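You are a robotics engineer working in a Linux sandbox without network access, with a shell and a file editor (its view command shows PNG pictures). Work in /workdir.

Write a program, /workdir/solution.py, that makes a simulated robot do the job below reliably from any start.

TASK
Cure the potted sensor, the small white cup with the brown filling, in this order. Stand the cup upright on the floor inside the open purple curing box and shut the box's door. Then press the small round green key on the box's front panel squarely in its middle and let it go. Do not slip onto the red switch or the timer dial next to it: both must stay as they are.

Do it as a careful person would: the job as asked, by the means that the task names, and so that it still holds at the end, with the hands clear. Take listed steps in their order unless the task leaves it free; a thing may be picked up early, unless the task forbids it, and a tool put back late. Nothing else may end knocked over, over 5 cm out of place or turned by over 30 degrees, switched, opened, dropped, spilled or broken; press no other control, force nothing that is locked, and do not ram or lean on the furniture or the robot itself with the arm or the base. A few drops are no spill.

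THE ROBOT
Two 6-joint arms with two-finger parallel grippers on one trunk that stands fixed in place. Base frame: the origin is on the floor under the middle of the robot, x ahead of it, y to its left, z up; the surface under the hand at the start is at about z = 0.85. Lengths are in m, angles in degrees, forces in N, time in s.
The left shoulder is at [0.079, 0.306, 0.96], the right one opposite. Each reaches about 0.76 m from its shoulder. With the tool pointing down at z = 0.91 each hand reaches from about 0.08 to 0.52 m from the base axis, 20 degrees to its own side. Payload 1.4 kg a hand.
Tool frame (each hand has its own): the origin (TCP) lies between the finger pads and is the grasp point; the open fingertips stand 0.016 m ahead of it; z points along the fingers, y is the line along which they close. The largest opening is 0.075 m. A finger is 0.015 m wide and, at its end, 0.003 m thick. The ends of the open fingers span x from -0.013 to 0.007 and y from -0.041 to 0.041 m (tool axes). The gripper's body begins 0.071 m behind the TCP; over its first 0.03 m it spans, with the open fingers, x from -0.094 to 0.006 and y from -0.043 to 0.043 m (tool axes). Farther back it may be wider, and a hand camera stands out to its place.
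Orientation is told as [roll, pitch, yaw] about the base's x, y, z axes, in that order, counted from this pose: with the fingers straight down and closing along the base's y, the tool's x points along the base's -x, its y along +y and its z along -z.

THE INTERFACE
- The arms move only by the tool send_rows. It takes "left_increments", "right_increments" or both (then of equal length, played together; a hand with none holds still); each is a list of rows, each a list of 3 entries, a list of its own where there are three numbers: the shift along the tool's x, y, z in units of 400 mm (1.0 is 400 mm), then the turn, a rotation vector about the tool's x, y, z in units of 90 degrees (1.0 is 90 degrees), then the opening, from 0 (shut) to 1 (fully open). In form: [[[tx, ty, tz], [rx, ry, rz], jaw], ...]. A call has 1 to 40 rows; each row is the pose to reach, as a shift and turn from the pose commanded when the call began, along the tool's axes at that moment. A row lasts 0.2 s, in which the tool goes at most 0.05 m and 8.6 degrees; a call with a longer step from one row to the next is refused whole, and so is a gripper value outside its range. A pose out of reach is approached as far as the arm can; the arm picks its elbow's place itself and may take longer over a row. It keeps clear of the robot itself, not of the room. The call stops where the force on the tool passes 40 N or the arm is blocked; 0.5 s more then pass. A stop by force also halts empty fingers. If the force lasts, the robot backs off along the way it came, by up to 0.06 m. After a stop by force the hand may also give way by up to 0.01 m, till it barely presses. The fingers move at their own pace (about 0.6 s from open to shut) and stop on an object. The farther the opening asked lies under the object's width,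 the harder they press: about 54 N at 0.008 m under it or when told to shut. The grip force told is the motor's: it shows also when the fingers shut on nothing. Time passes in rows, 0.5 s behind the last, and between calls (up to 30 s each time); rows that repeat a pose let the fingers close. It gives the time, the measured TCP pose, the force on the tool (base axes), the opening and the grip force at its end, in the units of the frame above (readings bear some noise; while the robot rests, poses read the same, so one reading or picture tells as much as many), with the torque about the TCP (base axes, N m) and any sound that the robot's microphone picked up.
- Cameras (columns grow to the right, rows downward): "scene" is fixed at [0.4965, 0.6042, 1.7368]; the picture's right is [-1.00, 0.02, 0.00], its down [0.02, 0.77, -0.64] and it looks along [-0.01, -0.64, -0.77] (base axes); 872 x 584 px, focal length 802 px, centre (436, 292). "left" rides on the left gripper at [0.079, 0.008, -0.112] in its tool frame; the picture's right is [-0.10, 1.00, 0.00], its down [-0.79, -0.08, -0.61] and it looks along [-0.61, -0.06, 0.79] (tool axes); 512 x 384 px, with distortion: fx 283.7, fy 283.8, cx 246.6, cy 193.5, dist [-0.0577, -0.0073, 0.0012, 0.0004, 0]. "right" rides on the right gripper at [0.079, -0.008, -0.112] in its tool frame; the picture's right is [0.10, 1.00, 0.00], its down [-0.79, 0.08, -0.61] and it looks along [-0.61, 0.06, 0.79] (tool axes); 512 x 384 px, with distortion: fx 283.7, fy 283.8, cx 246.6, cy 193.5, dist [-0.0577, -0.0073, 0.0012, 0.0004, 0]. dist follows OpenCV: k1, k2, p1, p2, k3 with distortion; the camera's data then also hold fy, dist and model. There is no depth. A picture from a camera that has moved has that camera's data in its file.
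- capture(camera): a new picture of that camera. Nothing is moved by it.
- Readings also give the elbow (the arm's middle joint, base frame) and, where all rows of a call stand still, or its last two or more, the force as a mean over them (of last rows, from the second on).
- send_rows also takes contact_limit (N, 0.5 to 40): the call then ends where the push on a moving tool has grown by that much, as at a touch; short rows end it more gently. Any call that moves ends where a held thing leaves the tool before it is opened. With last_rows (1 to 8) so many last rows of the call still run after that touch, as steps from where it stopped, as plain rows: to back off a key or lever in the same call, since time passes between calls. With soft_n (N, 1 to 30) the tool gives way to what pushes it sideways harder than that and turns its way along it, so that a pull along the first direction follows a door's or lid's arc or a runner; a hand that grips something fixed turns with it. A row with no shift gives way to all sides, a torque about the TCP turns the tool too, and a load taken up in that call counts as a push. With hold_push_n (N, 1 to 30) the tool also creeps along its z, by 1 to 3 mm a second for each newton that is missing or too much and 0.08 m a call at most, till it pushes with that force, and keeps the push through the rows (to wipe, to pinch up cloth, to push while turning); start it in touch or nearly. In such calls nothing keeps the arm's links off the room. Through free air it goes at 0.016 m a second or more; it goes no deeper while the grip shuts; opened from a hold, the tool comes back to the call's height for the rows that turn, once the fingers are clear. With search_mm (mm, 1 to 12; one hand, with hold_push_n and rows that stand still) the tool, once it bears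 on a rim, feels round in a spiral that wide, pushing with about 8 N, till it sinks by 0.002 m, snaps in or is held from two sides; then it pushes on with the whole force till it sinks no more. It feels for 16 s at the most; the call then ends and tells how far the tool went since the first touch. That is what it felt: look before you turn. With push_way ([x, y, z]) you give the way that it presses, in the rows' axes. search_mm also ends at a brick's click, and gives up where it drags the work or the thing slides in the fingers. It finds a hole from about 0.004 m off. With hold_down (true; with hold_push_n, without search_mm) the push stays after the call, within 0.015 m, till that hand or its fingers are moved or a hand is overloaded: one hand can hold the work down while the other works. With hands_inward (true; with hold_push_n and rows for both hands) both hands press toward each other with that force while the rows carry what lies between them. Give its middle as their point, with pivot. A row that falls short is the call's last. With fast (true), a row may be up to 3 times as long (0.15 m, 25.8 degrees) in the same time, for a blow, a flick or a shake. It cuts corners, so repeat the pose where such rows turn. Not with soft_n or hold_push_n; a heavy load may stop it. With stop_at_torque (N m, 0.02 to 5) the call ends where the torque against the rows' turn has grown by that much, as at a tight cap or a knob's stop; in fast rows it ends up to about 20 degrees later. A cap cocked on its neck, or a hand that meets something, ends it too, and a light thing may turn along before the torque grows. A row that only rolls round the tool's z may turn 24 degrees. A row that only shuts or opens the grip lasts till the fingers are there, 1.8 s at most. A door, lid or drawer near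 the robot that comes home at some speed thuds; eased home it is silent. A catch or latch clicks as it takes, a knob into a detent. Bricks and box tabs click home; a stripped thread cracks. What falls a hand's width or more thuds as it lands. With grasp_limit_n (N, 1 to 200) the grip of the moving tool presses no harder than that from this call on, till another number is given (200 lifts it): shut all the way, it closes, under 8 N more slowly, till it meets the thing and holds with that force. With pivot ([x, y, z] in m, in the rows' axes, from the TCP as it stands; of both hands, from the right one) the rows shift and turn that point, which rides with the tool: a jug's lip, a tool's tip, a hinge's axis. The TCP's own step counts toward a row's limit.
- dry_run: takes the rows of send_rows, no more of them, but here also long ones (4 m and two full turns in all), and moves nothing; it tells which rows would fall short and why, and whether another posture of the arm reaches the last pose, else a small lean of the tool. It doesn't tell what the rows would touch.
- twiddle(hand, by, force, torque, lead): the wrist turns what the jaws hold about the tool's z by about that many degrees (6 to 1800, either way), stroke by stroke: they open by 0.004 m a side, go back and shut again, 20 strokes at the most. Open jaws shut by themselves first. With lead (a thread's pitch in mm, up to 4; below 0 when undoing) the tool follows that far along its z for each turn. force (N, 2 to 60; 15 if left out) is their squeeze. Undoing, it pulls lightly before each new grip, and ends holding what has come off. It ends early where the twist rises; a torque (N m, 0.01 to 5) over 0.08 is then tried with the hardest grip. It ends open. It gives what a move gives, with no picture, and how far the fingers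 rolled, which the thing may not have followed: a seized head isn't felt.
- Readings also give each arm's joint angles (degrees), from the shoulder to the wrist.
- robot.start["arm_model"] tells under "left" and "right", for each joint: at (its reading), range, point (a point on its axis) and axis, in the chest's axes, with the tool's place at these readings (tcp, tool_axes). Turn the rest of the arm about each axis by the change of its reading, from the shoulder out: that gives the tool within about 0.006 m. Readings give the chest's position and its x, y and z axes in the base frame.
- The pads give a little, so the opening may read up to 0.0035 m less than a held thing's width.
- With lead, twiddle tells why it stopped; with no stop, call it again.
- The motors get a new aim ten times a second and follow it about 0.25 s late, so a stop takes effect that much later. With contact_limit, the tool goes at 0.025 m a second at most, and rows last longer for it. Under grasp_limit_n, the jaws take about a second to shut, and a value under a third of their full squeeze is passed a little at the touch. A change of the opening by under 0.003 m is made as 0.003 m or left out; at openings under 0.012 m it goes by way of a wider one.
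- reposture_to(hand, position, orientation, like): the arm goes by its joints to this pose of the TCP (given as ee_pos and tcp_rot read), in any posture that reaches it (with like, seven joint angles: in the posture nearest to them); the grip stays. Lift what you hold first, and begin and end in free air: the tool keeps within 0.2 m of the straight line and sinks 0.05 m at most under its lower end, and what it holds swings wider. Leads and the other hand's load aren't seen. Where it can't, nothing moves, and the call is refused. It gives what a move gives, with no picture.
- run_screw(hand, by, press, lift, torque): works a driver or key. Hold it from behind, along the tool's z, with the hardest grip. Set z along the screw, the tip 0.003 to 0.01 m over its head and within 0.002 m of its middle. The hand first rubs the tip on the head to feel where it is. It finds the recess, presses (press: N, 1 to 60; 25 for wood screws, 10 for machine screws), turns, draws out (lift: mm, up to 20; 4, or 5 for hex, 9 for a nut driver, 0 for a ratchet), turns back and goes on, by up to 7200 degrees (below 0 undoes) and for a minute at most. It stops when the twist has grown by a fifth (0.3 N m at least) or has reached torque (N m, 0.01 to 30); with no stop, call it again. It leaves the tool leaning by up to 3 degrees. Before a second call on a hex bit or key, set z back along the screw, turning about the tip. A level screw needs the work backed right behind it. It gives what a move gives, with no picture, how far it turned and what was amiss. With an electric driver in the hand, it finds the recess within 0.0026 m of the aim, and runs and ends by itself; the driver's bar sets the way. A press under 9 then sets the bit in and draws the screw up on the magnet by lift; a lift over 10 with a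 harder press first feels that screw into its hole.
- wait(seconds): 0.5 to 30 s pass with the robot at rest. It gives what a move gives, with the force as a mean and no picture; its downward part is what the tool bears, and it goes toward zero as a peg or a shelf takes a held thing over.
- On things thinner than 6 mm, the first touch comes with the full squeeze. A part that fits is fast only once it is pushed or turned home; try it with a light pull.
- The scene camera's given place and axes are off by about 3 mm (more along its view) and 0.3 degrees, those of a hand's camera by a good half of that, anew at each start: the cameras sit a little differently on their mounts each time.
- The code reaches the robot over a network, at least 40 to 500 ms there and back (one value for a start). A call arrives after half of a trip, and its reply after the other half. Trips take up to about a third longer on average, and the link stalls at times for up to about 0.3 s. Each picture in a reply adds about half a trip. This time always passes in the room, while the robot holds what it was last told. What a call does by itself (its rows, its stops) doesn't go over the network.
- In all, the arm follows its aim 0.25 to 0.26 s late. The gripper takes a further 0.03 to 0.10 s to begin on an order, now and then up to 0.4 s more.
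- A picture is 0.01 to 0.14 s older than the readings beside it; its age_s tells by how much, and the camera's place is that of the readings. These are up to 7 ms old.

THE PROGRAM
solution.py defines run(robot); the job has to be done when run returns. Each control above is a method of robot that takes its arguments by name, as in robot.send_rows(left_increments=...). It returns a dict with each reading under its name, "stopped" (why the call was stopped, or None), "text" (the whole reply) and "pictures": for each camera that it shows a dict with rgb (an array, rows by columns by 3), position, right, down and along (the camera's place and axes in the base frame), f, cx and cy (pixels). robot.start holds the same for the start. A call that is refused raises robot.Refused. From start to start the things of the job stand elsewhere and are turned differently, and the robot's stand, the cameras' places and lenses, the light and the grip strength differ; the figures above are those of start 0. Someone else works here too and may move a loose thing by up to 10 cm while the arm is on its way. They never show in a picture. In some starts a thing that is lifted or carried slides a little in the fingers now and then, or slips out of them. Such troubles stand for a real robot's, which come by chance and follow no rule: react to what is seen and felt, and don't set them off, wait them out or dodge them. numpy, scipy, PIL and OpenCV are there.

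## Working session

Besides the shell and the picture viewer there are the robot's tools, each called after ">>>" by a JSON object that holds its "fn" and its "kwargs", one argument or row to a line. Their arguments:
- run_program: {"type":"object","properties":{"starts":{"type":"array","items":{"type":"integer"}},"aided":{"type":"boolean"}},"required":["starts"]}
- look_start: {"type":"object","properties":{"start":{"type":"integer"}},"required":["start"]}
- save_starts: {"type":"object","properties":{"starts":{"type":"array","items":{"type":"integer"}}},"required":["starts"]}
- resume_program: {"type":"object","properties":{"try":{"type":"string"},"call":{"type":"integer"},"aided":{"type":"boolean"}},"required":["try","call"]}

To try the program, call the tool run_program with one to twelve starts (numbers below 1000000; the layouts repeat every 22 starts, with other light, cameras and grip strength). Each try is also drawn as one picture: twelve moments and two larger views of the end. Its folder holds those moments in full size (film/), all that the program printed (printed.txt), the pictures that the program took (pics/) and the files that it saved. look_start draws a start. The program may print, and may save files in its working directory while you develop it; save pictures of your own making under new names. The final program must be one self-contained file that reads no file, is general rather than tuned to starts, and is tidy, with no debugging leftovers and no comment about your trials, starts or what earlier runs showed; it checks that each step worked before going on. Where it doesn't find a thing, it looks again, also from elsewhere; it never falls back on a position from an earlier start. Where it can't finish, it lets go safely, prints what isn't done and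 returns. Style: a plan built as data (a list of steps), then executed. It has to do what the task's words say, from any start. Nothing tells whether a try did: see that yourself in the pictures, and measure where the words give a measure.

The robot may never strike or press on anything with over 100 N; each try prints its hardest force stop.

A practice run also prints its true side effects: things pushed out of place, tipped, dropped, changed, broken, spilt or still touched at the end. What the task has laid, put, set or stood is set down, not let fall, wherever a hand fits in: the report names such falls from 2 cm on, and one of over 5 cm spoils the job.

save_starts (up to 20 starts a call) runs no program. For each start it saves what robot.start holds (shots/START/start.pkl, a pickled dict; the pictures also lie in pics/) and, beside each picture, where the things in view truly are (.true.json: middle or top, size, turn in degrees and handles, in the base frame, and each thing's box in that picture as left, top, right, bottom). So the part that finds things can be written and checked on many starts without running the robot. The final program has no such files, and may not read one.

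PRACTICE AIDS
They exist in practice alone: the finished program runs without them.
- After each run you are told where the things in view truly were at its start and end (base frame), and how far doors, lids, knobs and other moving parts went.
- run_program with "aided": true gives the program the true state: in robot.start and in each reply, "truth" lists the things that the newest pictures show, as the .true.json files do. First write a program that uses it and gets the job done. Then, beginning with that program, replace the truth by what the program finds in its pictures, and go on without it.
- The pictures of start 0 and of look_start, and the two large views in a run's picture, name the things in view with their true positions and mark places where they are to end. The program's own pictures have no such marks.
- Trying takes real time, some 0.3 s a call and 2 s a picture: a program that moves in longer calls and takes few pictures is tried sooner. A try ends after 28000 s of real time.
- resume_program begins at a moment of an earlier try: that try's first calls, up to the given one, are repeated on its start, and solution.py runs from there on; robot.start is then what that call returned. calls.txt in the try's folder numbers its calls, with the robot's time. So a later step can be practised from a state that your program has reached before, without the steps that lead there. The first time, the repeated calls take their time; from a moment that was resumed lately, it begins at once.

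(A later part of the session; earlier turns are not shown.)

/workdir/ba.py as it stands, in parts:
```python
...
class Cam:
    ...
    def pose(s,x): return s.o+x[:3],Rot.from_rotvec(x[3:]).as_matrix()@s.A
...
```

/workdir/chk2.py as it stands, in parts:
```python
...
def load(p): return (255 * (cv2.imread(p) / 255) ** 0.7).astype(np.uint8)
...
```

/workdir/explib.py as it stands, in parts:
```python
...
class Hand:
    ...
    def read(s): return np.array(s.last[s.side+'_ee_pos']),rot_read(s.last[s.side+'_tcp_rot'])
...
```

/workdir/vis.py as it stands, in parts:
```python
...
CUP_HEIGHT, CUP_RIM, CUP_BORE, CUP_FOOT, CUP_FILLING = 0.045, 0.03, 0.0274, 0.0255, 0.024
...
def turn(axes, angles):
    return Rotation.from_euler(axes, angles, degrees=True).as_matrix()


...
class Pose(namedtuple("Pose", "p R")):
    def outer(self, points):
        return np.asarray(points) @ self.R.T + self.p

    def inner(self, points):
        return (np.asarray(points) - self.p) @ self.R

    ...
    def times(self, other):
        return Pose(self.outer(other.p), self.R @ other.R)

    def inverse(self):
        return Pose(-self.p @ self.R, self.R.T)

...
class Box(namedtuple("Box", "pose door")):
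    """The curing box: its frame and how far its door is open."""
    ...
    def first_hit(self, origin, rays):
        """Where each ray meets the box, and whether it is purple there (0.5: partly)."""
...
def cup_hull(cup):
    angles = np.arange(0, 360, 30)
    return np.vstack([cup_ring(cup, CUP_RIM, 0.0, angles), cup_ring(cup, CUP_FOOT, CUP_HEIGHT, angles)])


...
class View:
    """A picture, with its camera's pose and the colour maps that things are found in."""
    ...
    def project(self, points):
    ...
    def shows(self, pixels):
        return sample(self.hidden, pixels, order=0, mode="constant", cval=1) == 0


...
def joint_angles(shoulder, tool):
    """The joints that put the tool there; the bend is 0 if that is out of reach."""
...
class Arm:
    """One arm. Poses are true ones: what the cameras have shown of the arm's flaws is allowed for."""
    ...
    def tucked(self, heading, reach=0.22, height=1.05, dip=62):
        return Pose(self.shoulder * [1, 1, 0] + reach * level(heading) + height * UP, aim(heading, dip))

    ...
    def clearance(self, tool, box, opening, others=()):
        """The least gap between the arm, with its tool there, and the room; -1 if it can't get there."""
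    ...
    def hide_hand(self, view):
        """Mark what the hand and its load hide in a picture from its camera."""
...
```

View /workdir/v/a.png

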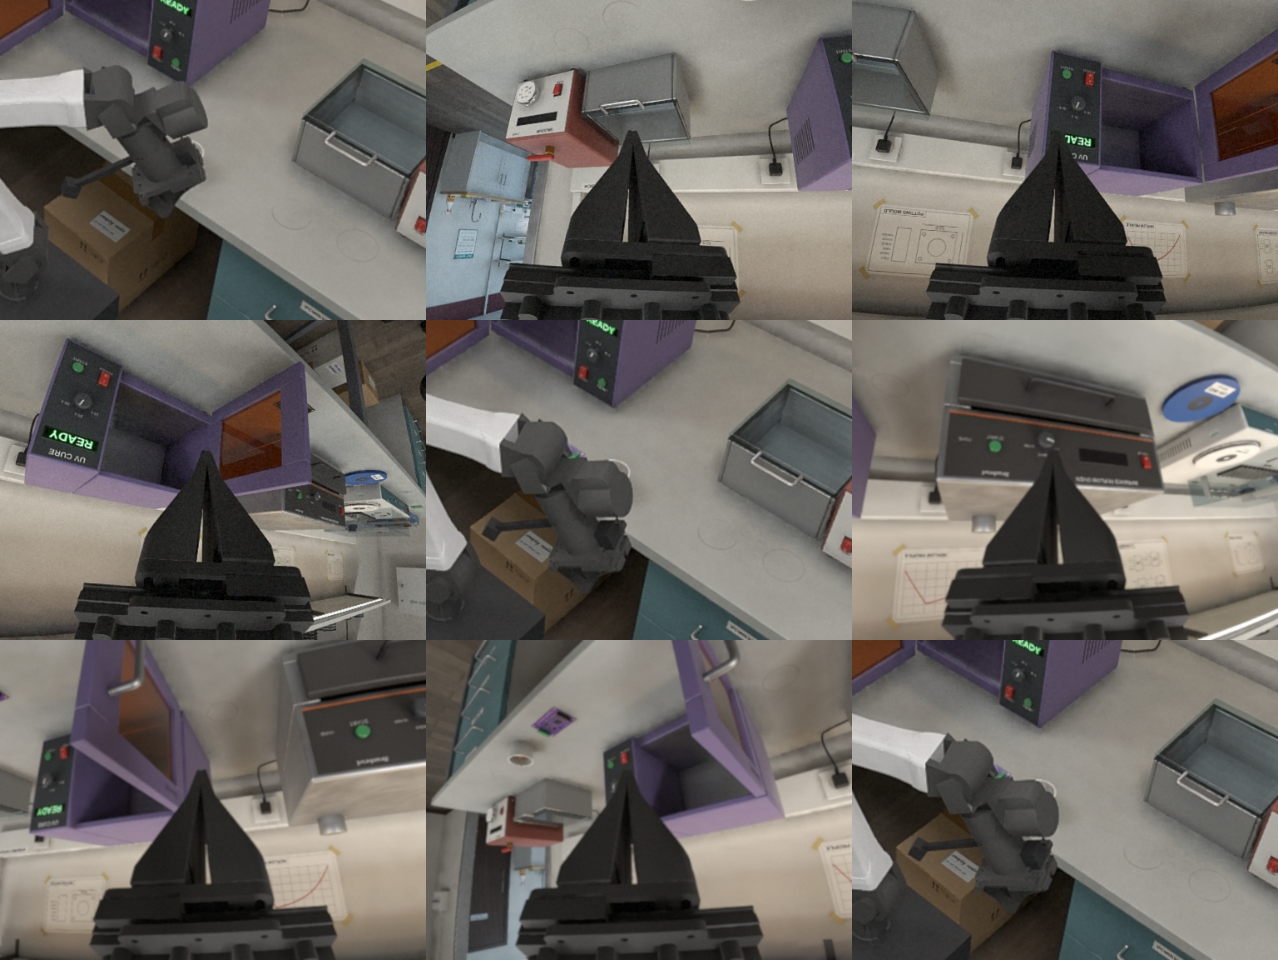

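```bash
cd /workdir; cat > t15.py <<'EOF'
import pickle, sys, numpy as np, types
from vis import *
st = pickle.load(open('shots/0/start.pkl', 'rb'))
robot = types.SimpleNamespace(start=st)
arms = [Arm(robot, 'right'), Arm(robot, 'left')]
views = {a.side: View(st['pictures'][a.side]) for a in arms}
mount = {a.side: a.read.inverse().times(views[a.side].camera) for a in arms}
boxes = [Box(Pose(np.array([x, y, .85]), turn('z', w)), 90.) for x, y, w in ((.632, .15, 0), (.632, .25, 0), (.582, .2, 0), (.765, -.27, -45))]
xs, ys = np.arange(-0.24, 0.13, 0.03), np.arange(-0.72, -0.04, 0.03)
def cover(box, arm, o, opening):
    tool = arm.tucked(o[0] * arm.outward, *o[1:]); v = views[arm.side]; v.hidden[:] = 0
    if arm.clearance(tool, box, opening) < 0.02: return None
    arm.joints = joint_angles(arm.shoulder, tool); arm.opening = opening
    v.camera = tool.times(mount[arm.side]); arm.hide_hand(v)
    out = np.zeros((len(xs), len(ys)), int)
    for i, x in enumerate(xs):
        for j, y in enumerate(ys):
            cup = Pose(box.pose.outer([x, y, CUP_HEIGHT]), np.eye(3)); h = cup_hull(cup); d = v.camera.p - cup.p
            if (v.camera.inner(h)[:, 2] > 0.05).all() and np.degrees(np.arctan2(d[2], np.hypot(*d[:2]))) > 29 and np.linalg.norm(d) < 0.6:
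                px = v.project(h)
                out[i, j] = v.shows(px).all() and (px > 12).all() and (px < [500, 372]).all() and (box.first_hit(v.camera.p, h - v.camera.p)[0] > 1).all()
    return out
O = eval(sys.argv[1])
for box in boxes:
    tot = 0
    for arm in arms:
        for o in O:
            c = [cover(box, arm, o, op) for op in (0.0, 0.075)]
            if c[0] is None or c[1] is None: print('no room', arm.side, o, joint_angles(arm.shoulder, arm.tucked(o[0] * arm.outward, *o[1:])).round())
            else: tot = tot + np.minimum(*c)
    box_rows = [''.join('#' if (x > -0.03 and y > -0.39) or (x > -0.05 and y < -0.585) else str(min(t, 9)) if t else '.' for y, t in zip(ys[::-1], row[::-1])) for x, row in zip(xs[::-1], tot[::-1])]
    try: all_rows = [a + '   ' + b for a, b in zip(all_rows, box_rows)]
    except NameError: all_rows = box_rows
print('\n'.join(all_rows))
EOF
python3 t15.py "[(h,0.32,1.15,56) for h in (25,-10,-35)]"; echo; python3 t15.py "[(h,0.25,1.15,66) for h in (65,35,5,-25)]"; echo;  python3 t15.py "[(h,0.27,1.12,72) for h in (65,35,5,-25)]+[(h,0.36,1.17,52) for h in (-15,15,45)]"
```

```text
############11111.#####   ############111111#####   ############332222#####   ############111111#####
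############222222#####   ############223222#####   ############332222#####   ############111111#####
############222222#####   ############233222#####   ############322222#####   ############111...#####
############222222#####   ############233222#####   ############222222#####   ############1.....#####
############222222#####   ############222222#####   ############122221#####   ############......#####
2223333...12222222#####   .134444...33212222#####   2333334...221....1#####   222221111.........#####
22333334221112111111111   .1344444444321112111111   2233334433111.......111   2222211................
22333343321......111111   12344444443322......111   1222334221111..........   322211.................
22333432111.........111   122344444331111........   11221221111111.........   2222...................
223332111111...........   111222442211111........   11111.11111111.........   221....................
121211111111...........   1111211111111111.......   1111...11111111........   111....................
111.111111111..........   111111..11111111.......   111.....1111111........   2211...................
11...11111111..........   11111....11111111......   11.......111111........   3211111................

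no room right (65, 0.25, 1.15, 66) [-65.  94.  53. 107.   0.   0.]
no room right (35, 0.25, 1.15, 66) [-35.  94.  53. 107.  -0.   0.]
no room right (5, 0.25, 1.15, 66) [ -5.  94.  53. 107.  -0.  -0.]
no room right (-25, 0.25, 1.15, 66) [ 25.  94.  53. 107.   0.  -0.]
no room left (65, 0.25, 1.15, 66) [ 65.  94.  53. 107.  -0.  -0.]
no room left (35, 0.25, 1.15, 66) [ 35.  94.  53. 107.   0.  -0.]
no room left (5, 0.25, 1.15, 66) [  5.  94.  53. 107.   0.   0.]
no room left (-25, 0.25, 1.15, 66) [-25.  94.  53. 107.  -0.   0.]

no room right (65, 0.27, 1.12, 72) [-65.  88.  55. 105.   0.  -0.]
no room right (35, 0.27, 1.12, 72) [-35.  88.  55. 105.  -0.   0.]
no room right (5, 0.27, 1.12, 72) [ -5.  88.  55. 105.  -0.   0.]
no room right (-25, 0.27, 1.12, 72) [ 25.  88.  55. 105.   0.  -0.]
no room left (65, 0.27, 1.12, 72) [ 65.  88.  55. 105.  -0.   0.]
no room left (35, 0.27, 1.12, 72) [ 35.  88.  55. 105.   0.  -0.]
no room left (5, 0.27, 1.12, 72) [  5.  88.  55. 105.   0.  -0.]
no room left (-25, 0.27, 1.12, 72) [-25.  88.  55. 105.  -0.   0.]
no room right (65, 0.27, 1.12, 72) [-65.  88.  55. 105.   0.  -0.]
no room right (35, 0.27, 1.12, 72) [-35.  88.  55. 105.  -0.   0.]
no room right (5, 0.27, 1.12, 72) [ -5.  88.  55. 105.  -0.   0.]
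no room right (-25, 0.27, 1.12, 72) [ 25.  88.  55. 105.   0.  -0.]
no room left (65, 0.27, 1.12, 72) [ 65.  88.  55. 105.  -0.   0.]
no room left (35, 0.27, 1.12, 72) [ 35.  88.  55. 105.   0.  -0.]
no room left (5, 0.27, 1.12, 72) [  5.  88.  55. 105.   0.  -0.]
no room left (-25, 0.27, 1.12, 72) [-25.  88.  55. 105.  -0.   0.]
no room right (65, 0.27, 1.12, 72) [-65.  88.  55. 105.   0.  -0.]
no room right (35, 0.27, 1.12, 72) [-35.  88.  55. 105.  -0.   0.]
no room right (5, 0.27, 1.12, 72) [ -5.  88.  55. 105.  -0.   0.]
no room right (-25, 0.27, 1.12, 72) [ 25.  88.  55. 105.   0.  -0.]
no room left (65, 0.27, 1.12, 72) [ 65.  88.  55. 105.  -0.   0.]
no room left (35, 0.27, 1.12, 72) [ 35.  88.  55. 105.   0.  -0.]
no room left (5, 0.27, 1.12, 72) [  5.  88.  55. 105.   0.  -0.]
no room left (-25, 0.27, 1.12, 72) [-25.  88.  55. 105.  -0.   0.]
no room right (65, 0.27, 1.12, 72) [-65.  88.  55. 105.   0.  -0.]
no room right (35, 0.27, 1.12, 72) [-35.  88.  55. 105.  -0.   0.]
no room right (5, 0.27, 1.12, 72) [ -5.  88.  55. 105.  -0.   0.]
no room right (-25, 0.27, 1.12, 72) [ 25.  88.  55. 105.   0.  -0.]
no room left (65, 0.27, 1.12, 72) [ 65.  88.  55. 105.  -0.   0.]
no room left (35, 0.27, 1.12, 72) [ 35.  88.  55. 105.   0.  -0.]
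no room left (5, 0.27, 1.12, 72) [  5.  88.  55. 105.   0.  -0.]
no room left (-25, 0.27, 1.12, 72) [-25.  88.  55. 105.  -0.   0.]
############222222#####   ############122222#####   ############222221#####   ############111111#####
############222222#####   ############222222#####   ############221111#####   ############......#####
############222111#####   ############222222#####   ############..1111#####   ############......#####
############111111#####   ############222111#####   ############......#####   ############......#####
############....11#####   ############1.....#####   ############......#####   ############......#####
1111111...........#####   ..12222...11......#####   1111111...1.......#####   2111..............#####
11111..11..............   .111112211111..........   111....1111............   211....................
111...1111.............   111111..11111..........   1........1.............   1......................
1.....111..............   1111......11...........   .......................   .......................
.......................   .......................   .......................   .......................
.......................   .......................   .......................   .......................
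.......................   .......................   .......................   11.....................
.......................   .......................   .......................   11.....................Traceback (most recent call last):
  File "/workdir/t15.py", line 31, in <module>
    box_rows = [''.join('#' if (x > -0.03 and y > -0.39) or (x > -0.05 and y < -0.585) else str(min(t, 9)) if t else '.' for y, t in zip(ys[::-1], row[::-1])) for x, row in zip(xs[::-1], tot[::-1])]
                                                                                                                                                                                           ~~~^^^^^^
TypeError: 'int' object is not subscriptable
```

```bash
cd /workdir && cat mk.sh && wc -l src/*.py && cat src/a_head.py
```

```text
cd /workdir; cat src/a_head.py src/b_vision.py src/c_arm.py src/d_job.py > vis.py
if [ "$1" = final ]; then cp vis.py solution.py; else cat vis.py src/z_dev.py > solution.py; fi
python3 -c "import solution"
  198 src/a_head.py
  364 src/b_vision.py
  213 src/c_arm.py
  520 src/d_job.py
   26 src/y_slip.py
  128 src/z_dev.py
 1449 total
"""Cure the potted sensor: stand the cup in the curing box, shut the door, press the start key.

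The scene camera finds the box and the cup. The hand cameras measure where a hand truly is against
the box, and where the cup and the key are against the hand. Lengths are in m, angles in degrees.
"""
from collections import Counter, namedtuple
from functools import lru_cache
from itertools import dropwhile, product

import cv2
import numpy as np
from scipy.ndimage import map_coordinates
from scipy.spatial.transform import Rotation

UP = np.array([0.0, 0.0, 1.0])
BENCH_HEIGHT = 0.85

# The curing box in its own frame: the origin lies on the bench under the door's hinge, x points
# into the box, y to the left and z up. A block is a pair of opposite corners.
SILL, FLOOR = 0.018, 0.035
CASE = [
    ((SILL, -0.25, 0.009), (0.28, -0.001, FLOOR)),     # floor
    ((SILL, -0.25, 0.225), (0.28, -0.001, 0.239)),     # roof
    ((SILL, -0.015, 0.009), (0.28, -0.001, 0.239)),    # left wall
    ((0.238, -0.25, 0.009), (0.28, -0.001, 0.239)),    # back wall
    ((0.0, -0.359, 0.009), (0.28, -0.25, 0.239)),      # control column
]
CAVITY = ((SILL, -0.25, FLOOR), (0.238, -0.015, 0.225))
PANEL = ((-0.0002, -0.3543, 0.0142), (0.0, -0.2556, 0.234))
CONTROLS = [
    ((-0.024, -0.323, 0.11), (0.0, -0.287, 0.146)),    # timer dial
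    ((-0.011, -0.338, 0.047), (0.0, -0.27, 0.077)),    # power switch and start key
]
DOOR_FRAME = [                                         # as it stands when shut
    ((0.0, -0.247, 0.0115), (0.0135, 0.001, 0.0485)),
    ((0.0, -0.247, 0.2025), (0.0135, 0.001, 0.2395)),
    ((0.0, -0.038, 0.0115), (0.0135, 0.001, 0.2395)),
    ((0.0, -0.247, 0.0115), (0.0135, -0.2025, 0.2395)),
]
WINDOW = ((0.001, -0.2025, 0.0485), (0.0125, -0.038, 0.2025))
HANDLE = ((-0.038, -0.228, 0.064), (0.0, -0.216, 0.176))
BENCH = ((-2.0, -2.0, -1.0), (2.0, 2.0, 0.0))
NEIGHBOURS = [                                         # the rest of the bench is taken to be in use
    ((-0.12, 0.22, 0.0), (0.5, 1.5, 0.26)),
    ((-0.022, -1.5, 0.0), (0.5, -0.615, 0.128)),
    ((-0.06, -1.5, 0.0), (0.5, -0.68, 0.135)),
    ((-0.06, -1.5, 0.0), (0.5, -0.82, 0.22)),
]
KEY = np.array([-0.006, -0.327, 0.062])                # the middle of the key's face
KEY_RADIUS = 0.0092
SWITCH = np.array([-0.005, -0.28, 0.0626])
DISPLAY = ((-0.001, -0.349, 0.179), (-0.001, -0.261, 0.205))

CUP_HEIGHT, CUP_RIM, CUP_BORE, CUP_FOOT, CUP_FILLING = 0.045, 0.03, 0.0274, 0.0255, 0.024

# The hand in the tool frame.
FINGERTIP = np.array([-0.001, 0.0, 0.016])             # the middle of the shut fingers' end
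# A finger's thickness, and the z at which it is so thick.
FINGER_EDGE = np.array([(0.0026, 0.014), (0.004, 0.008), (0.0056, 0.0), (0.0074, -0.01),
                        (0.0105, -0.02), (0.0149, -0.03), (0.0227, -0.05), (0.0233, -0.06)])
FINGER_FACE = 0.007                                    # x of the face that the hand camera sees


class Trouble(Exception):
    """A step did not go as planned; it may be tried again."""


# ---------------------------------------------------------------------------------- geometry

def turn(axes, angles):
    return Rotation.from_euler(axes, angles, degrees=True).as_matrix()


def spin(vector):
    return Rotation.from_rotvec(vector, degrees=True).as_matrix()


def spin_of(matrix):
    return Rotation.from_matrix(matrix).as_rotvec(degrees=True)


def unit(v):
    return v / np.linalg.norm(v, axis=-1, keepdims=True)


def bearing(v):
    return np.degrees(np.arctan2(v[1], v[0]))


def level(yaw):
    return turn("z", yaw)[:, 0]


TOOL_DOWN = np.diag([-1.0, 1.0, -1.0])


def aim(yaw, dip, roll=0.0):
    """Tool axes for fingers that point toward `yaw` and `dip` below the horizontal."""
    return turn("ZY", [yaw, dip - 90]) @ TOOL_DOWN @ turn("z", roll)


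class Pose(namedtuple("Pose", "p R")):
    def outer(self, points):
        return np.asarray(points) @ self.R.T + self.p

    def inner(self, points):
        return (np.asarray(points) - self.p) @ self.R

    def shifted(self, shift):
        return Pose(self.p + shift, self.R)

    def times(self, other):
        return Pose(self.outer(other.p), self.R @ other.R)

    def inverse(self):
        return Pose(-self.p @ self.R, self.R.T)

    def between(self, goal, share):
        return Pose(self.p + share * (goal.p - self.p), self.R @ spin(share * spin_of(self.R.T @ goal.R)))

    def towards(self, goal, step, swing):
        """Poses on the straight way to `goal`, at most `step` and `swing` apart."""
        shift, twist = goal.p - self.p, spin_of(self.R.T @ goal.R)
        count = int(max(np.linalg.norm(shift) / step, np.linalg.norm(twist) / swing)) + 1
        return [self.between(goal, row / count) for row in range(1, count + 1)]


def corners(block):
    return np.array(list(product(*zip(*block))))


def block_distance(points, blocks):
    """Signed distance from each point to the nearest block."""
    low, high = np.moveaxis(np.asarray(blocks), 1, 0)
    gap = np.maximum(low - points[..., None, :], points[..., None, :] - high)
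    return (np.linalg.norm(np.maximum(gap, 0), axis=-1) + np.minimum(gap.max(-1), 0)).min(-1)


def block_hits(origin, rays, blocks):
    """For each ray and block, the multiple of the ray at which it enters (inf for a miss)."""
    ends = (np.asarray(blocks)[None] - origin) / (rays[:, None, None, :] + 1e-12)
    enter, leave = ends.min(2).max(2), ends.max(2).min(2)
    return np.where((enter < leave) & (enter > 0), enter, np.inf)


def block_edges(blocks, spacing=0.006):
    """Points along the longer edges of blocks, and the edges' directions."""
    points, ways = [], []
    for (low, high), axis, side, end in product(np.asarray(blocks), range(3), (0, 1), (0, 1)):
        count = int((high - low)[axis] / spacing)
        if count >= 3:
            share = np.zeros((count, 3))
            share[:, axis] = (np.arange(count) + 0.5) / count
            share[:, (axis + 1) % 3], share[:, (axis + 2) % 3] = side, end
            points.append(low + share * (high - low))
            ways.append(np.tile(np.eye(3)[axis], (count, 1)))
    return np.vstack(points), np.vstack(ways)


class Box(namedtuple("Box", "pose door")):
    """The curing box: its frame and how far its door is open."""

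    @property
    def yaw(self):
        return bearing(self.pose.R[:, 0])

    @property
    def door_pose(self):
        return Pose(self.pose.p, self.pose.R @ turn("z", -self.door))

    def first_hit(self, origin, rays):
        """Where each ray meets the box, and whether it is purple there (0.5: partly)."""
        groups = ((self.pose, CASE + [PANEL]), (self.door_pose, DOOR_FRAME + [WINDOW]))
        hits = np.hstack([block_hits(pose.inner(origin), rays @ pose.R, blocks)
                          for pose, blocks in groups])
        depth = hits.min(1)
        purple = np.array([1.0] * len(CASE) + [0.0] + [1.0] * len(DOOR_FRAME) + [0.0])[hits.argmin(1)]
        spots = self.pose.inner(origin + np.minimum(depth, 99)[:, None] * rays)
        inside = (block_distance(spots, [CAVITY]) < 0.001) & (spots[:, 0] > 0.04)
        return depth, np.where(inside, 0.5, purple) * np.isfinite(depth)


def cup_ring(cup, radius, depth, angles):
    """Points round a cup, whose pose has its origin in the middle of the rim and z up its axis."""
    angles = np.radians(angles)
    return cup.outer(np.stack([radius * np.cos(angles), radius * np.sin(angles),
                               np.full(len(angles), -depth)], 1))


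def cup_hull(cup):
    angles = np.arange(0, 360, 30)
    return np.vstack([cup_ring(cup, CUP_RIM, 0.0, angles), cup_ring(cup, CUP_FOOT, CUP_HEIGHT, angles)])


def lean(cup):
    return np.degrees(np.arccos(np.clip(cup.R[2, 2], -1, 1)))
```

```bash
cd /workdir && cat src/d_job.py
```

```text
# --------------------------------------------------------------------------------------- job

OPEN = 0.075
GRIP_DEPTH = 0.007                                     # of the tool under the cup's rim
STEEP, FLAT = 45.0, 31.0                               # dips of the fingers: to fetch, and to load
LANE = -0.088                                          # x of the free strip of bench along the box
CARRY, HOVER = 0.026, 0.011                            # of the cup's foot over bench and box floor
ON_FLOOR, DEEP_ENOUGH = 0.046, 0.06                    # least x of the cup: to stand, and to stay
PUSH_HEIGHT = 0.221                                    # on the door's frame, above its handle
# Places from which the hand looks at the cup: how far back and up, and the dip.
SIGHTINGS = [(0.075, 0.095, 60), (0.12, 0.11, 52), (0.16, 0.13, 48),
             (0.2, 0.14, 46), (0.25, 0.16, 46), (0.32, 0.17, 44)]
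LINE_UPS = [(0.035, 0.06, STEEP), (0.055, 0.06, STEEP), (0.075, 0.06, STEEP)]

Loading = namedtuple("Loading", "arm x y yaw dip")


class Job:
    def __init__(self, robot):
        self.robot = robot
        self.arms = [Arm(robot, "right"), Arm(robot, "left")]
        self.box = self.loading = None
        self.cup, self.seen = None, False              # its last known pose; whether it was seen there
        self.latched = self.started = False
        self.counting = []                             # whether the display changed, wait by wait

    # Looking

    def scene(self):
        return View(self.robot.capture(camera="scene")["pictures"]["scene"])

    def outlooks(self):
        """Pictures of the bench from more and more places."""
        yield self.scene()
        self.rest_arms()
        yield self.scene()
        for arm in self.arms:
            for heading in (25, -10, -35):
                self.travel(arm, arm.tucked(heading * arm.outward, 0.32, 1.15, 56))
                view = arm.view()
                arm.hide_hand(view)
                yield view
            self.travel(arm, arm.tucked(70 * arm.outward))
            yield self.scene()

    def look(self, arm, wide=False):
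        """A picture from the hand; the box in it tells where the hand truly is."""
        view = arm.view()
        arm.hide_hand(view)
        outline = BoxOutline(self.box, arm.tool.p)
        if wide:
            fit = outline.fit(view, [0.012] * 3 + [4] * 3 + [2], (8, 5, 3, 2, 2),
                              (55, [-5, 0, 5], [0.94, 1, 1.06]))
        else:
            fit = outline.fit(view, [0.003] * 3 + [0.8] * 3 + [0.7], (6, 4, 3, 2, 2), (14, [0], [1]))
        view.placed = fit.count > (110 if wide else 50) and fit.share > 0.5
        if view.placed:
            correction = self.box.pose.times(fit.found.pose.inverse())
            arm.learn(correction.times(arm.tool))
            view.camera = correction.times(view.camera)
        return view

    def take_bearings(self, arm):
        """Measure an arm against the whole front of the box."""
        for back, height in ((-0.15, 0.13), (-0.19, 0.17)):
            spot = self.box.pose.outer([back, -0.22, height])
            self.travel(arm, self.clearest(arm, [Pose(spot, aim(arm.heading(spot) + swing, 42))
                                                 for swing in (0, -10, 10, -20, 20)]))
            if self.look(arm, wide=True).placed and self.look(arm).placed:
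                return
        raise Trouble(f"the {arm.side} camera does not find the box")

    def in_box(self, point):
        x, y, z = self.box.pose.inner(point)
        return SILL < x < 0.24 and -0.25 < y < 0 and z > CUP_HEIGHT + FLOOR / 2

    def on_bench(self, point):
        x, y, z = self.box.pose.inner(point)
        return -0.3 < x < 0.25 and -0.85 < y < 0.2 and (x < 0 or y < -0.36) and z < CUP_HEIGHT + FLOOR / 2

    def standing(self, point):
        """The pose of a cup that stands under this point, on the bench or in the box."""
        x, y, _ = self.box.pose.inner(point)
        return Pose(self.box.pose.outer([x, y, CUP_HEIGHT + FLOOR * self.in_box(point)]), np.eye(3))

    def cup_in(self, view, slack, tilt):
        return find_cup(view, lambda rim: self.on_bench(rim) or self.in_box(rim), slack, tilt)

    def search_cup(self):
        for view in self.outlooks():
            from_hand = view.distortion.any()
            cup = self.cup_in(view, 0.025, 3) if from_hand else self.cup_in(view, 0.008, 0.3)
            if cup:
                return self.standing(view.on_plane(view.project(cup.p), self.standing(cup.p).p)[0])
        raise Trouble("no upright cup is to be seen")

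    def measure_door(self):
        view = self.scene()
        fit = refit_box(view, Box(self.box.pose, door_angle(view, self.box)), [0.01] * 3 + [0.3] * 3 + [5])
        self.box = Box(self.box.pose, max(fit.found.door, 0.0))

    # Moving

    def cup_blocks(self):
        if self.cup is None:
            return []
        hull = self.box.pose.inner(cup_hull(self.cup))
        return [(hull.min(0), hull.max(0))]

    def clearest(self, arm, poses, enough=0.025):
        """Of the poses, the first with enough room round the arm, else the one with the most."""
        room = [min(arm.clearance(pose, self.box, arm.opening), enough) for pose in poses]
        if max(room) < 0.003:
            raise Trouble(f"the {arm.side} arm can't get there")
        return poses[int(np.argmax(room))]

    def room_along(self, arm, poses, opening, others=()):
        way = [step for start, end in zip(poses, poses[1:]) for step in start.towards(end, 0.02, 6)]
        return min(arm.clearance(pose, self.box, opening, others) for pose in way)

    def free_way(self, arm, goal):
        """The poses to pass on the shortest way that leaves room round the arm."""
        start, opening, cups = arm.tool, arm.opening, self.cup_blocks()
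        leave, come = ([[], [pose.shifted(-0.07 * pose.R[:, 2])], [pose.shifted(0.08 * UP)],
                        [arm.tucked(arm.heading(pose.p))]] for pose in (start, goal))
        ways = sorted((first + last for first in leave for last in come), key=lambda way: np.linalg.norm(
            np.diff([pose.p for pose in [start, *way, goal]], axis=0), axis=1).sum())
        wanted = min(0.03, *(0.8 * arm.clearance(pose, self.box, opening, cups) for pose in (start, goal)))
        room = []
        for way in ways:
            room.append(self.room_along(arm, [start, *way, goal], opening, cups))
            if room[-1] >= max(wanted, -0.01):
                break
        if max(room) < max(min(0.002, wanted), -0.01):
            raise Trouble(f"there is no free way for the {arm.side} arm")
        return ways[int(np.argmax(room))]

    def travel(self, arm, goal, within=0.01):
        """Move the empty hand to a pose, straight or round what stands in the way."""
        for pose in self.free_way(arm, goal) if self.box else []:
            arm.go(pose)
        arm.go(goal, within=within)

    def rest_arms(self, busy=None):
        for arm in self.arms:
            if arm is not busy and not arm.rests:
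                self.travel(arm, arm.rest)

    def ready_to_grasp(self, arm):
        self.rest_arms(arm)
        arm.set_jaw(1.0)
        if not arm.flaws.any():
            self.take_bearings(arm)

    def way_out(self, tool):
        """The poses by which the open hand leaves the cup, and the box if it is in there."""
        back = tool.shifted(-0.035 * tool.R[:, 2])
        x, y, _ = self.box.pose.inner(back.p)
        if x > -0.04 and -0.25 < y < 0:
            return [back, back.shifted(-(x + 0.07) * self.box.pose.R[:, 0])]
        return [back, tool.shifted(-0.06 * tool.R[:, 2])]

    def back_out(self, arm):
        for pose in self.way_out(arm.tool):
            arm.go(pose, 0.012)

    # Handling the cup

    def poses_before(self, yaw, places):
        return [Pose(self.cup.p - back * level(yaw) + up * UP, aim(yaw, dip)) for back, up, dip in places]

    def grip_pose(self, yaw, dip):
        return Pose(self.cup.p - GRIP_DEPTH * UP, aim(yaw, dip))

    def grasp(self, arm, yaw, dip):
        """Line the hand up with the cup, close in to this attitude, and grip."""
        self.ready_to_grasp(arm)
        self.seen = False
        for _ in range(3):
            self.travel(arm, self.clearest(arm, self.poses_before(yaw, LINE_UPS), 0.015), within=0.003)
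            fit = fit_cup(self.look(arm), self.cup, 0.015, 2)
            if fit.share < 0.7 or fit.count < 40:
                raise Trouble("the cup is not in front of the hand")
            self.cup = fit.found
            if abs(arm.tool.inner(self.cup.p)[1]) < 0.005:
                break
        arm.go(self.grip_pose(yaw, dip), 0.012, within=0.003)
        arm.held = arm.tool.inverse().times(self.cup)
        arm.set_jaw(0.0)
        self.check_grip(arm)

    def check_grip(self, arm):
        if not arm.grips_cup:
            raise Trouble("the cup is not in the hand")

    def watch_cup(self, arm):
        """See how the cup sits in the fingers now."""
        view = self.look(arm)
        view.hidden[:] = 0
        held, arm.held = arm.held, None
        arm.hide_hand(view)
        fit = fit_cup(view, arm.tool.times(held), 0.008, 4)
        arm.held = arm.tool.inverse().times(fit.found) if fit.share > 0.7 and fit.count > 20 else held

    def holding(self, arm, x, y, z, axes):
        """The tool's pose that has the held cup's foot at x, y of the box, and its lowest point at z."""
        cup = Pose(np.zeros(3), axes).times(arm.held)
        foot = cup.outer([0, 0, -CUP_HEIGHT])
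        return Pose(self.box.pose.outer([x, y, z]) - [foot[0], foot[1], cup_hull(cup)[:, 2].min()], axes)

    def carry(self, arm, x, y, z, axes, step=0.02, within=0.004):
        arm.go(self.holding(arm, x, y, z, axes), step, within)
        self.check_grip(arm)
        self.watch_cup(arm)

    def set_down(self, arm, x, y, z, axes):
        arm.go(self.holding(arm, x, y, z + 0.004, axes), 0.006, within=0.003)
        arm.go(self.holding(arm, x, y, z - 0.003, axes), 0.004, touching=True)
        self.let_go(arm)

    def let_go(self, arm):
        self.cup, arm.held = self.standing(arm.tool.outer(arm.held.p)), None
        arm.set_jaw(1.0)
        self.back_out(arm)

    def plan_loading(self, arms):
        """The arm, place and attitude that leave the widest margins, to the box and to its doorway."""
        def margin(loading, whole):
            arm, x, y, yaw, dip = loading
            start, end, down = (Pose(self.box.pose.outer([depth, y, FLOOR + lift + CUP_HEIGHT - GRIP_DEPTH]),
                                     aim(yaw, dip)) for depth, lift in ((LANE, HOVER), (x, HOVER), (x, 0)))
            least = min(0.45 * (x - ON_FLOOR), (arm.joints_for(end)[2] - 10) / 1000, 0.002 * 2 ** ((dip - 18) / 3))
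            if whole:
                return min(least, self.room_along(arm, [start, end], 0.06),
                           self.room_along(arm, [down, *self.way_out(down)], OPEN))
            if least < 0.006:
                return least
            return min(least, arm.clearance(end, self.box, 0.06), arm.clearance(down, self.box, OPEN))

        places = product(np.arange(0.052, 0.069, 0.004), np.arange(-0.19, -0.125, 0.01))
        options = [Loading(arm, x, y, arm.heading(self.box.pose.outer([x, y, 0])) + swing, dip)
                   for arm, (x, y), swing, dip in product(arms, places, range(-15, 16, 5), (27, 24, 21))]
        options = sorted(options, key=lambda loading: -margin(loading, False))[:30]
        best = max(options, key=lambda loading: margin(loading, True))
        if margin(best, True) < 0.002:
            raise Trouble("no arm can carry the cup into the box")
        return best

    def plan_grasp(self):
        """The arm, yaw and dip that leave the most room at the cup and just before it."""
        def room(option):
            arm, yaw, dip = option
            grip = self.grip_pose(yaw, dip)
            lifted = grip.shifted(CARRY * UP)
            return min(arm.clearance(grip, self.box, OPEN), (arm.joints_for(lifted)[2] - 14) / 1000, 0.018,
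                       max(arm.clearance(pose, self.box, OPEN) for pose in self.poses_before(yaw, LINE_UPS)))

        if self.cup_at_door():
            return self.loading.arm, self.loading.yaw, FLAT
        best = max(((arm, arm.heading(self.cup.p) + swing, dip) for arm, swing, dip
                    in product(self.arms, sorted(range(-60, 61, 10), key=abs), (STEEP, 40, 35))), key=room)
        if room(best) < 0:
            raise Trouble("the cup stands where no hand fits round it")
        return best

    def recover(self):
        """After trouble: put down what is held, and draw the hands back into free air."""
        for arm in self.arms:
            arm.get_in_step()
            if arm.held and arm.grips_cup:
                x, y, z = self.box.pose.inner(arm.tool.times(arm.held).outer([0, 0, -CUP_HEIGHT]))
                inside = x > SILL + CUP_FOOT and -0.25 < y < 0
                if not inside and y > -0.42:
                    x = LANE
                    self.carry(arm, x, y, z, arm.tool.R)
                self.set_down(arm, x, y, FLOOR * inside, arm.tool.R)
            elif arm.held:
                self.let_go(arm)
            elif self.box and arm.clearance(arm.tool, self.box, arm.opening, self.cup_blocks()) < 0.02:
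                self.back_out(arm)
        if self.box:
            self.measure_door()

    # The steps, and their checks

    def survey(self):
        """Measure the hand cameras, find the box and choose how to load it."""
        for arm in self.arms:
            if arm.jaw:
                arm.go(arm.tool.shifted((BENCH_HEIGHT + 0.135 - arm.tool.p[2]) * UP))
                arm.place_lens()
        self.box = next(filter(None, map(find_box, self.outlooks())), None)
        if self.box is None:
            raise Trouble("the box is not to be seen")
        self.rest_arms()
        for arm in self.arms:
            arm.get_in_step()
        self.box = find_box(self.scene()) or self.box
        self.loading = self.plan_loading(self.arms)

    def box_found(self):
        return self.loading is not None

    def sight_cup(self):
        """Look into the cup from close above, where it was last known or where a search shows it."""
        self.seen = False
        self.cup = expected = self.cup or self.search_cup()
        try:
            arm, yaw, _ = self.plan_grasp()
            self.ready_to_grasp(arm)
            self.travel(arm, self.clearest(arm, self.poses_before(yaw, SIGHTINGS)
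                                           + self.poses_before(arm.heading(expected.p), SIGHTINGS)))
        finally:
            self.cup = None
        view = self.look(arm)
        self.cup = self.cup_in(view, 0.02, 2)
        if self.cup is None and self.in_box(expected.p):      # the filling hardly shows in there
            fit = fit_cup(view, expected, 0.02, 2)
            self.cup = fit.found if fit.share > 0.6 and fit.count > 50 else None
        self.seen = self.cup is not None and np.linalg.norm(self.cup.p - expected.p) < 0.035

    def cup_seen(self):
        return self.seen and lean(self.cup) < 12

    def fetch_cup(self):
        """Carry the cup low along the box and stand it before the doorway, for a flatter grip."""
        arm, yaw, dip = self.plan_grasp()
        self.grasp(arm, yaw, dip)
        x, y, _ = self.box.pose.inner(self.cup.p)
        self.carry(arm, x, y, CARRY, aim(yaw, dip), 0.01)
        y = np.clip(y, -0.44, self.loading.y)
        self.carry(arm, LANE, y, CARRY, aim(yaw, dip))
        for y in sorted({y, self.loading.y}):
            axes = aim(0.6 * arm.heading(self.box.pose.outer([LANE, y, 0])) + 0.4 * self.box.yaw, STEEP)
            self.carry(arm, LANE, y, CARRY, axes)
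        self.set_down(arm, LANE, y, 0.0, axes)

    def cup_at_door(self):
        spot = self.box.pose.inner(self.cup.p)
        return self.in_box(self.cup.p) or np.linalg.norm(spot[:2] - [LANE, self.loading.y]) < 0.025

    def load_cup(self):
        """Lift the cup over the sill and set it down on the box's floor."""
        arm, x, y, yaw, dip = self.loading = self.plan_loading([self.loading.arm])
        height = FLOOR + HOVER
        self.grasp(arm, yaw, FLAT)
        self.carry(arm, LANE, y, height, aim(yaw, dip), 0.012)
        self.carry(arm, -0.02, y, height, aim(yaw, dip), within=0.002)
        axes = self.clearest(arm, [self.holding(arm, x, y, height, aim(yaw, dip - less)) for less in (0, 2, 4, 6)],
                             0.009).R
        self.carry(arm, x, y, height, axes, 0.012, within=0.003)
        self.set_down(arm, x, y, FLOOR, axes)

    def cup_in_box(self):
        return self.in_box(self.cup.p)

    def nudge_cup(self):
        """Slide the cup farther in, with the shut fingertips low on its wall."""
        def behind(gap):
            return Pose(wall - gap * level(yaw) - axes @ FINGERTIP, axes)

        arm, _, _, yaw, dip = self.loading
        axes, push = aim(yaw, dip), DEEP_ENOUGH + 0.018 - self.box.pose.inner(self.cup.p)[0]
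        wall = self.standing(self.cup.p).outer([0, 0, -0.55 * CUP_HEIGHT]) - CUP_BORE * level(yaw)
        arm.set_jaw(0.0)
        self.travel(arm, behind(0.045))
        self.look(arm)
        arm.go(behind(0.008), 0.012, within=0.002)
        self.cup, self.seen = self.cup.shifted(push * level(yaw)), False
        arm.go(behind(-push), 0.005, touching=True)
        arm.go(behind(0.06), 0.012)

    def cup_well_inside(self):
        return self.box.pose.inner(self.cup.p)[0] > DEEP_ENOUGH

    def door_stroke(self, arm, blend, dip, reach):
        """The poses in which this arm's fingertips push the door as far as they can, by door angle."""
        stroke = {}
        for angle in np.r_[np.arange(self.box.door + 9, 4, -3), 3]:
            door = Box(self.box.pose, angle).door_pose
            spot, inward = door.outer([0, -reach, PUSH_HEIGHT]), door.R[:, 0]
            axes = aim((1 - blend) * arm.heading(spot) + blend * (self.box.yaw - angle), dip)
            pose = Pose(spot - axes @ FINGERTIP, axes)
            if arm.clearance(pose.shifted(-0.012 * inward), Box(self.box.pose, min(angle, self.box.door)), 0.0) < 0.007:
                break
            stroke[angle] = pose
        return stroke

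    def push_until_click(self, arm, way, step, most, hardest):
        """Push on, step by step, till one step past a click or till it gets too hard."""
        start = arm.force
        for _ in range(round(most / step)):
            clicked = arm.clicked
            arm.creep(step * way)
            if clicked or (start - arm.force) @ way > hardest:
                break

    def shut_door(self):
        """Push the door shut, or as far as one arm can."""
        styles = product((0.205, 0.228), (8, -6), (0.4, 0.55, 0.3), self.arms)
        arm, stroke = max(((arm, self.door_stroke(arm, blend, dip, reach)) for reach, dip, blend, arm in styles),
                          key=lambda option: len(option[1]))
        if len(stroke) < 3:
            raise Trouble("no arm reaches the door")
        poses, angle = list(stroke.values()), min(stroke)
        inward = Box(self.box.pose, angle).door_pose.R[:, 0]
        self.rest_arms(arm)
        arm.set_jaw(0.0)
        self.travel(arm, poses[0].shifted(-0.03 * poses[0].R[:, 2]))
        self.look(arm, wide=True)
        arm.go(poses[0], within=0.004)
        arm.clicked = False
        try:
            arm.follow(poses[1:], touching=True)
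            if angle < 4:
                self.push_until_click(arm, inward, 0.003, 0.04, 30)
        finally:
            self.latched |= arm.clicked
        arm.go(arm.tool.shifted(-0.025 * inward - 0.04 * arm.tool.R[:, 2]), 0.015)
        self.box = Box(self.box.pose, angle)
        self.rest_arms()
        self.measure_door()

    def door_shut(self):
        return self.box.door < (5 if self.latched else 1.5)

    def line_up(self, arm, spot, way):
        """Bring the fingertips to a spot, each time with the same run-up, so that friction acts alike."""
        for allowed in (0.0008, 0.0008, 0.0008, 0.0012, 0.0012, 0.002, 0.003):
            placed = self.look(arm).placed
            miss = spot - arm.tool.outer(FINGERTIP)
            if placed and np.linalg.norm(np.cross(miss, way)) < allowed and abs(miss @ way) < 0.003:
                return
            arm.creep(0.7 * miss - 0.03 * way, 0.03 * way)
        raise Trouble("the fingertips are not lined up with the key")

    def press_key(self):
        """Press the key with the shut fingertips; its click or the display tells that it took."""
        def poised(gap):
            return Pose(key - gap * inward - axes @ FINGERTIP, axes)

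        self.box = Box(self.box.pose, 0.0)
        key, inward, axes = self.box.pose.outer(KEY), self.box.pose.R[:, 0], aim(self.box.yaw, 8, -90)
        arm = max(self.arms, key=lambda arm: min(arm.clearance(poised(0.02), self.box, 0.0), 0.008))
        self.rest_arms(arm)
        arm.set_jaw(0.0)
        self.travel(arm, poised(0.09).shifted(0.03 * UP))
        if not self.look(arm, wide=True).placed:
            raise Trouble("the panel is not to be seen")
        arm.go(poised(0.04), within=0.004)
        view = self.look(arm)
        key, display = find_key(view, self.box), read_display(view, self.box)
        if key is None:
            raise Trouble("the green key is not to be seen")
        arm.go(poised(0.009), 0.006)
        arm.clicked = False
        try:
            self.line_up(arm, key - 0.004 * inward, inward)
            self.push_until_click(arm, inward, 0.002, 0.03, 25)
        finally:
            self.started = arm.clicked
        arm.go(poised(0.04), 0.015)
        self.started |= display_change(display, self.look(arm), self.box) > 0.12

    def cure_started(self):
        return self.started

    def watch_cure(self):
        """Wait a while, and see whether the display still counts."""
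        arm = min(self.arms, key=lambda arm: arm.rests)
        display = read_display(arm.view(), self.box)
        self.robot.wait(seconds=5)
        self.counting.append(display_change(display, arm.view(), self.box) > 0.02)

    def cure_over(self):
        return self.counting[-2:] == [True, False]

    def hands_clear(self):
        return all(arm.rests for arm in self.arms)

    def attempt(self, action):
        """Carry out an action, and tell whether it went without trouble."""
        try:
            action(self)
        except (Trouble, self.robot.Refused) as trouble:
            print("Trouble:", trouble)
            return False
        return True


Step = namedtuple("Step", "what do done tries")

PLAN = [
    Step("find the curing box", Job.survey, Job.box_found, 2),
    Step("see where the cup stands", Job.sight_cup, Job.cup_seen, 20),
    Step("bring the cup in front of the box", Job.fetch_cup, Job.cup_at_door, 8),
    Step("stand the cup in the box", Job.load_cup, Job.cup_in_box, 8),
    Step("have the cup well clear of the doorway", Job.nudge_cup, Job.cup_well_inside, 3),
    Step("shut the door", Job.shut_door, Job.door_shut, 5),
    Step("press the start key", Job.press_key, Job.cure_started, 3),
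    Step("see the cure run to its end", Job.watch_cure, Job.cure_over, 9),
    Step("take the hands away", Job.rest_arms, Job.hands_clear, 3),
]


def run(robot):
    """Work on the first step whose check fails, till all hold or that step has had its tries."""
    job, tries = Job(robot), Counter()
    while pending := list(dropwhile(lambda step: step.done(job), PLAN)):
        step = pending[0]
        if tries[step] == step.tries:
            job.attempt(Job.recover)
            job.attempt(Job.rest_arms)
            print("Not done:", "; ".join(step.what for step in pending))
            return
        tries[step] += 1
        if not job.attempt(step.do):
            job.attempt(Job.recover)
    print("The cup is in the shut box, the start key was pressed and the cure has run.")
```

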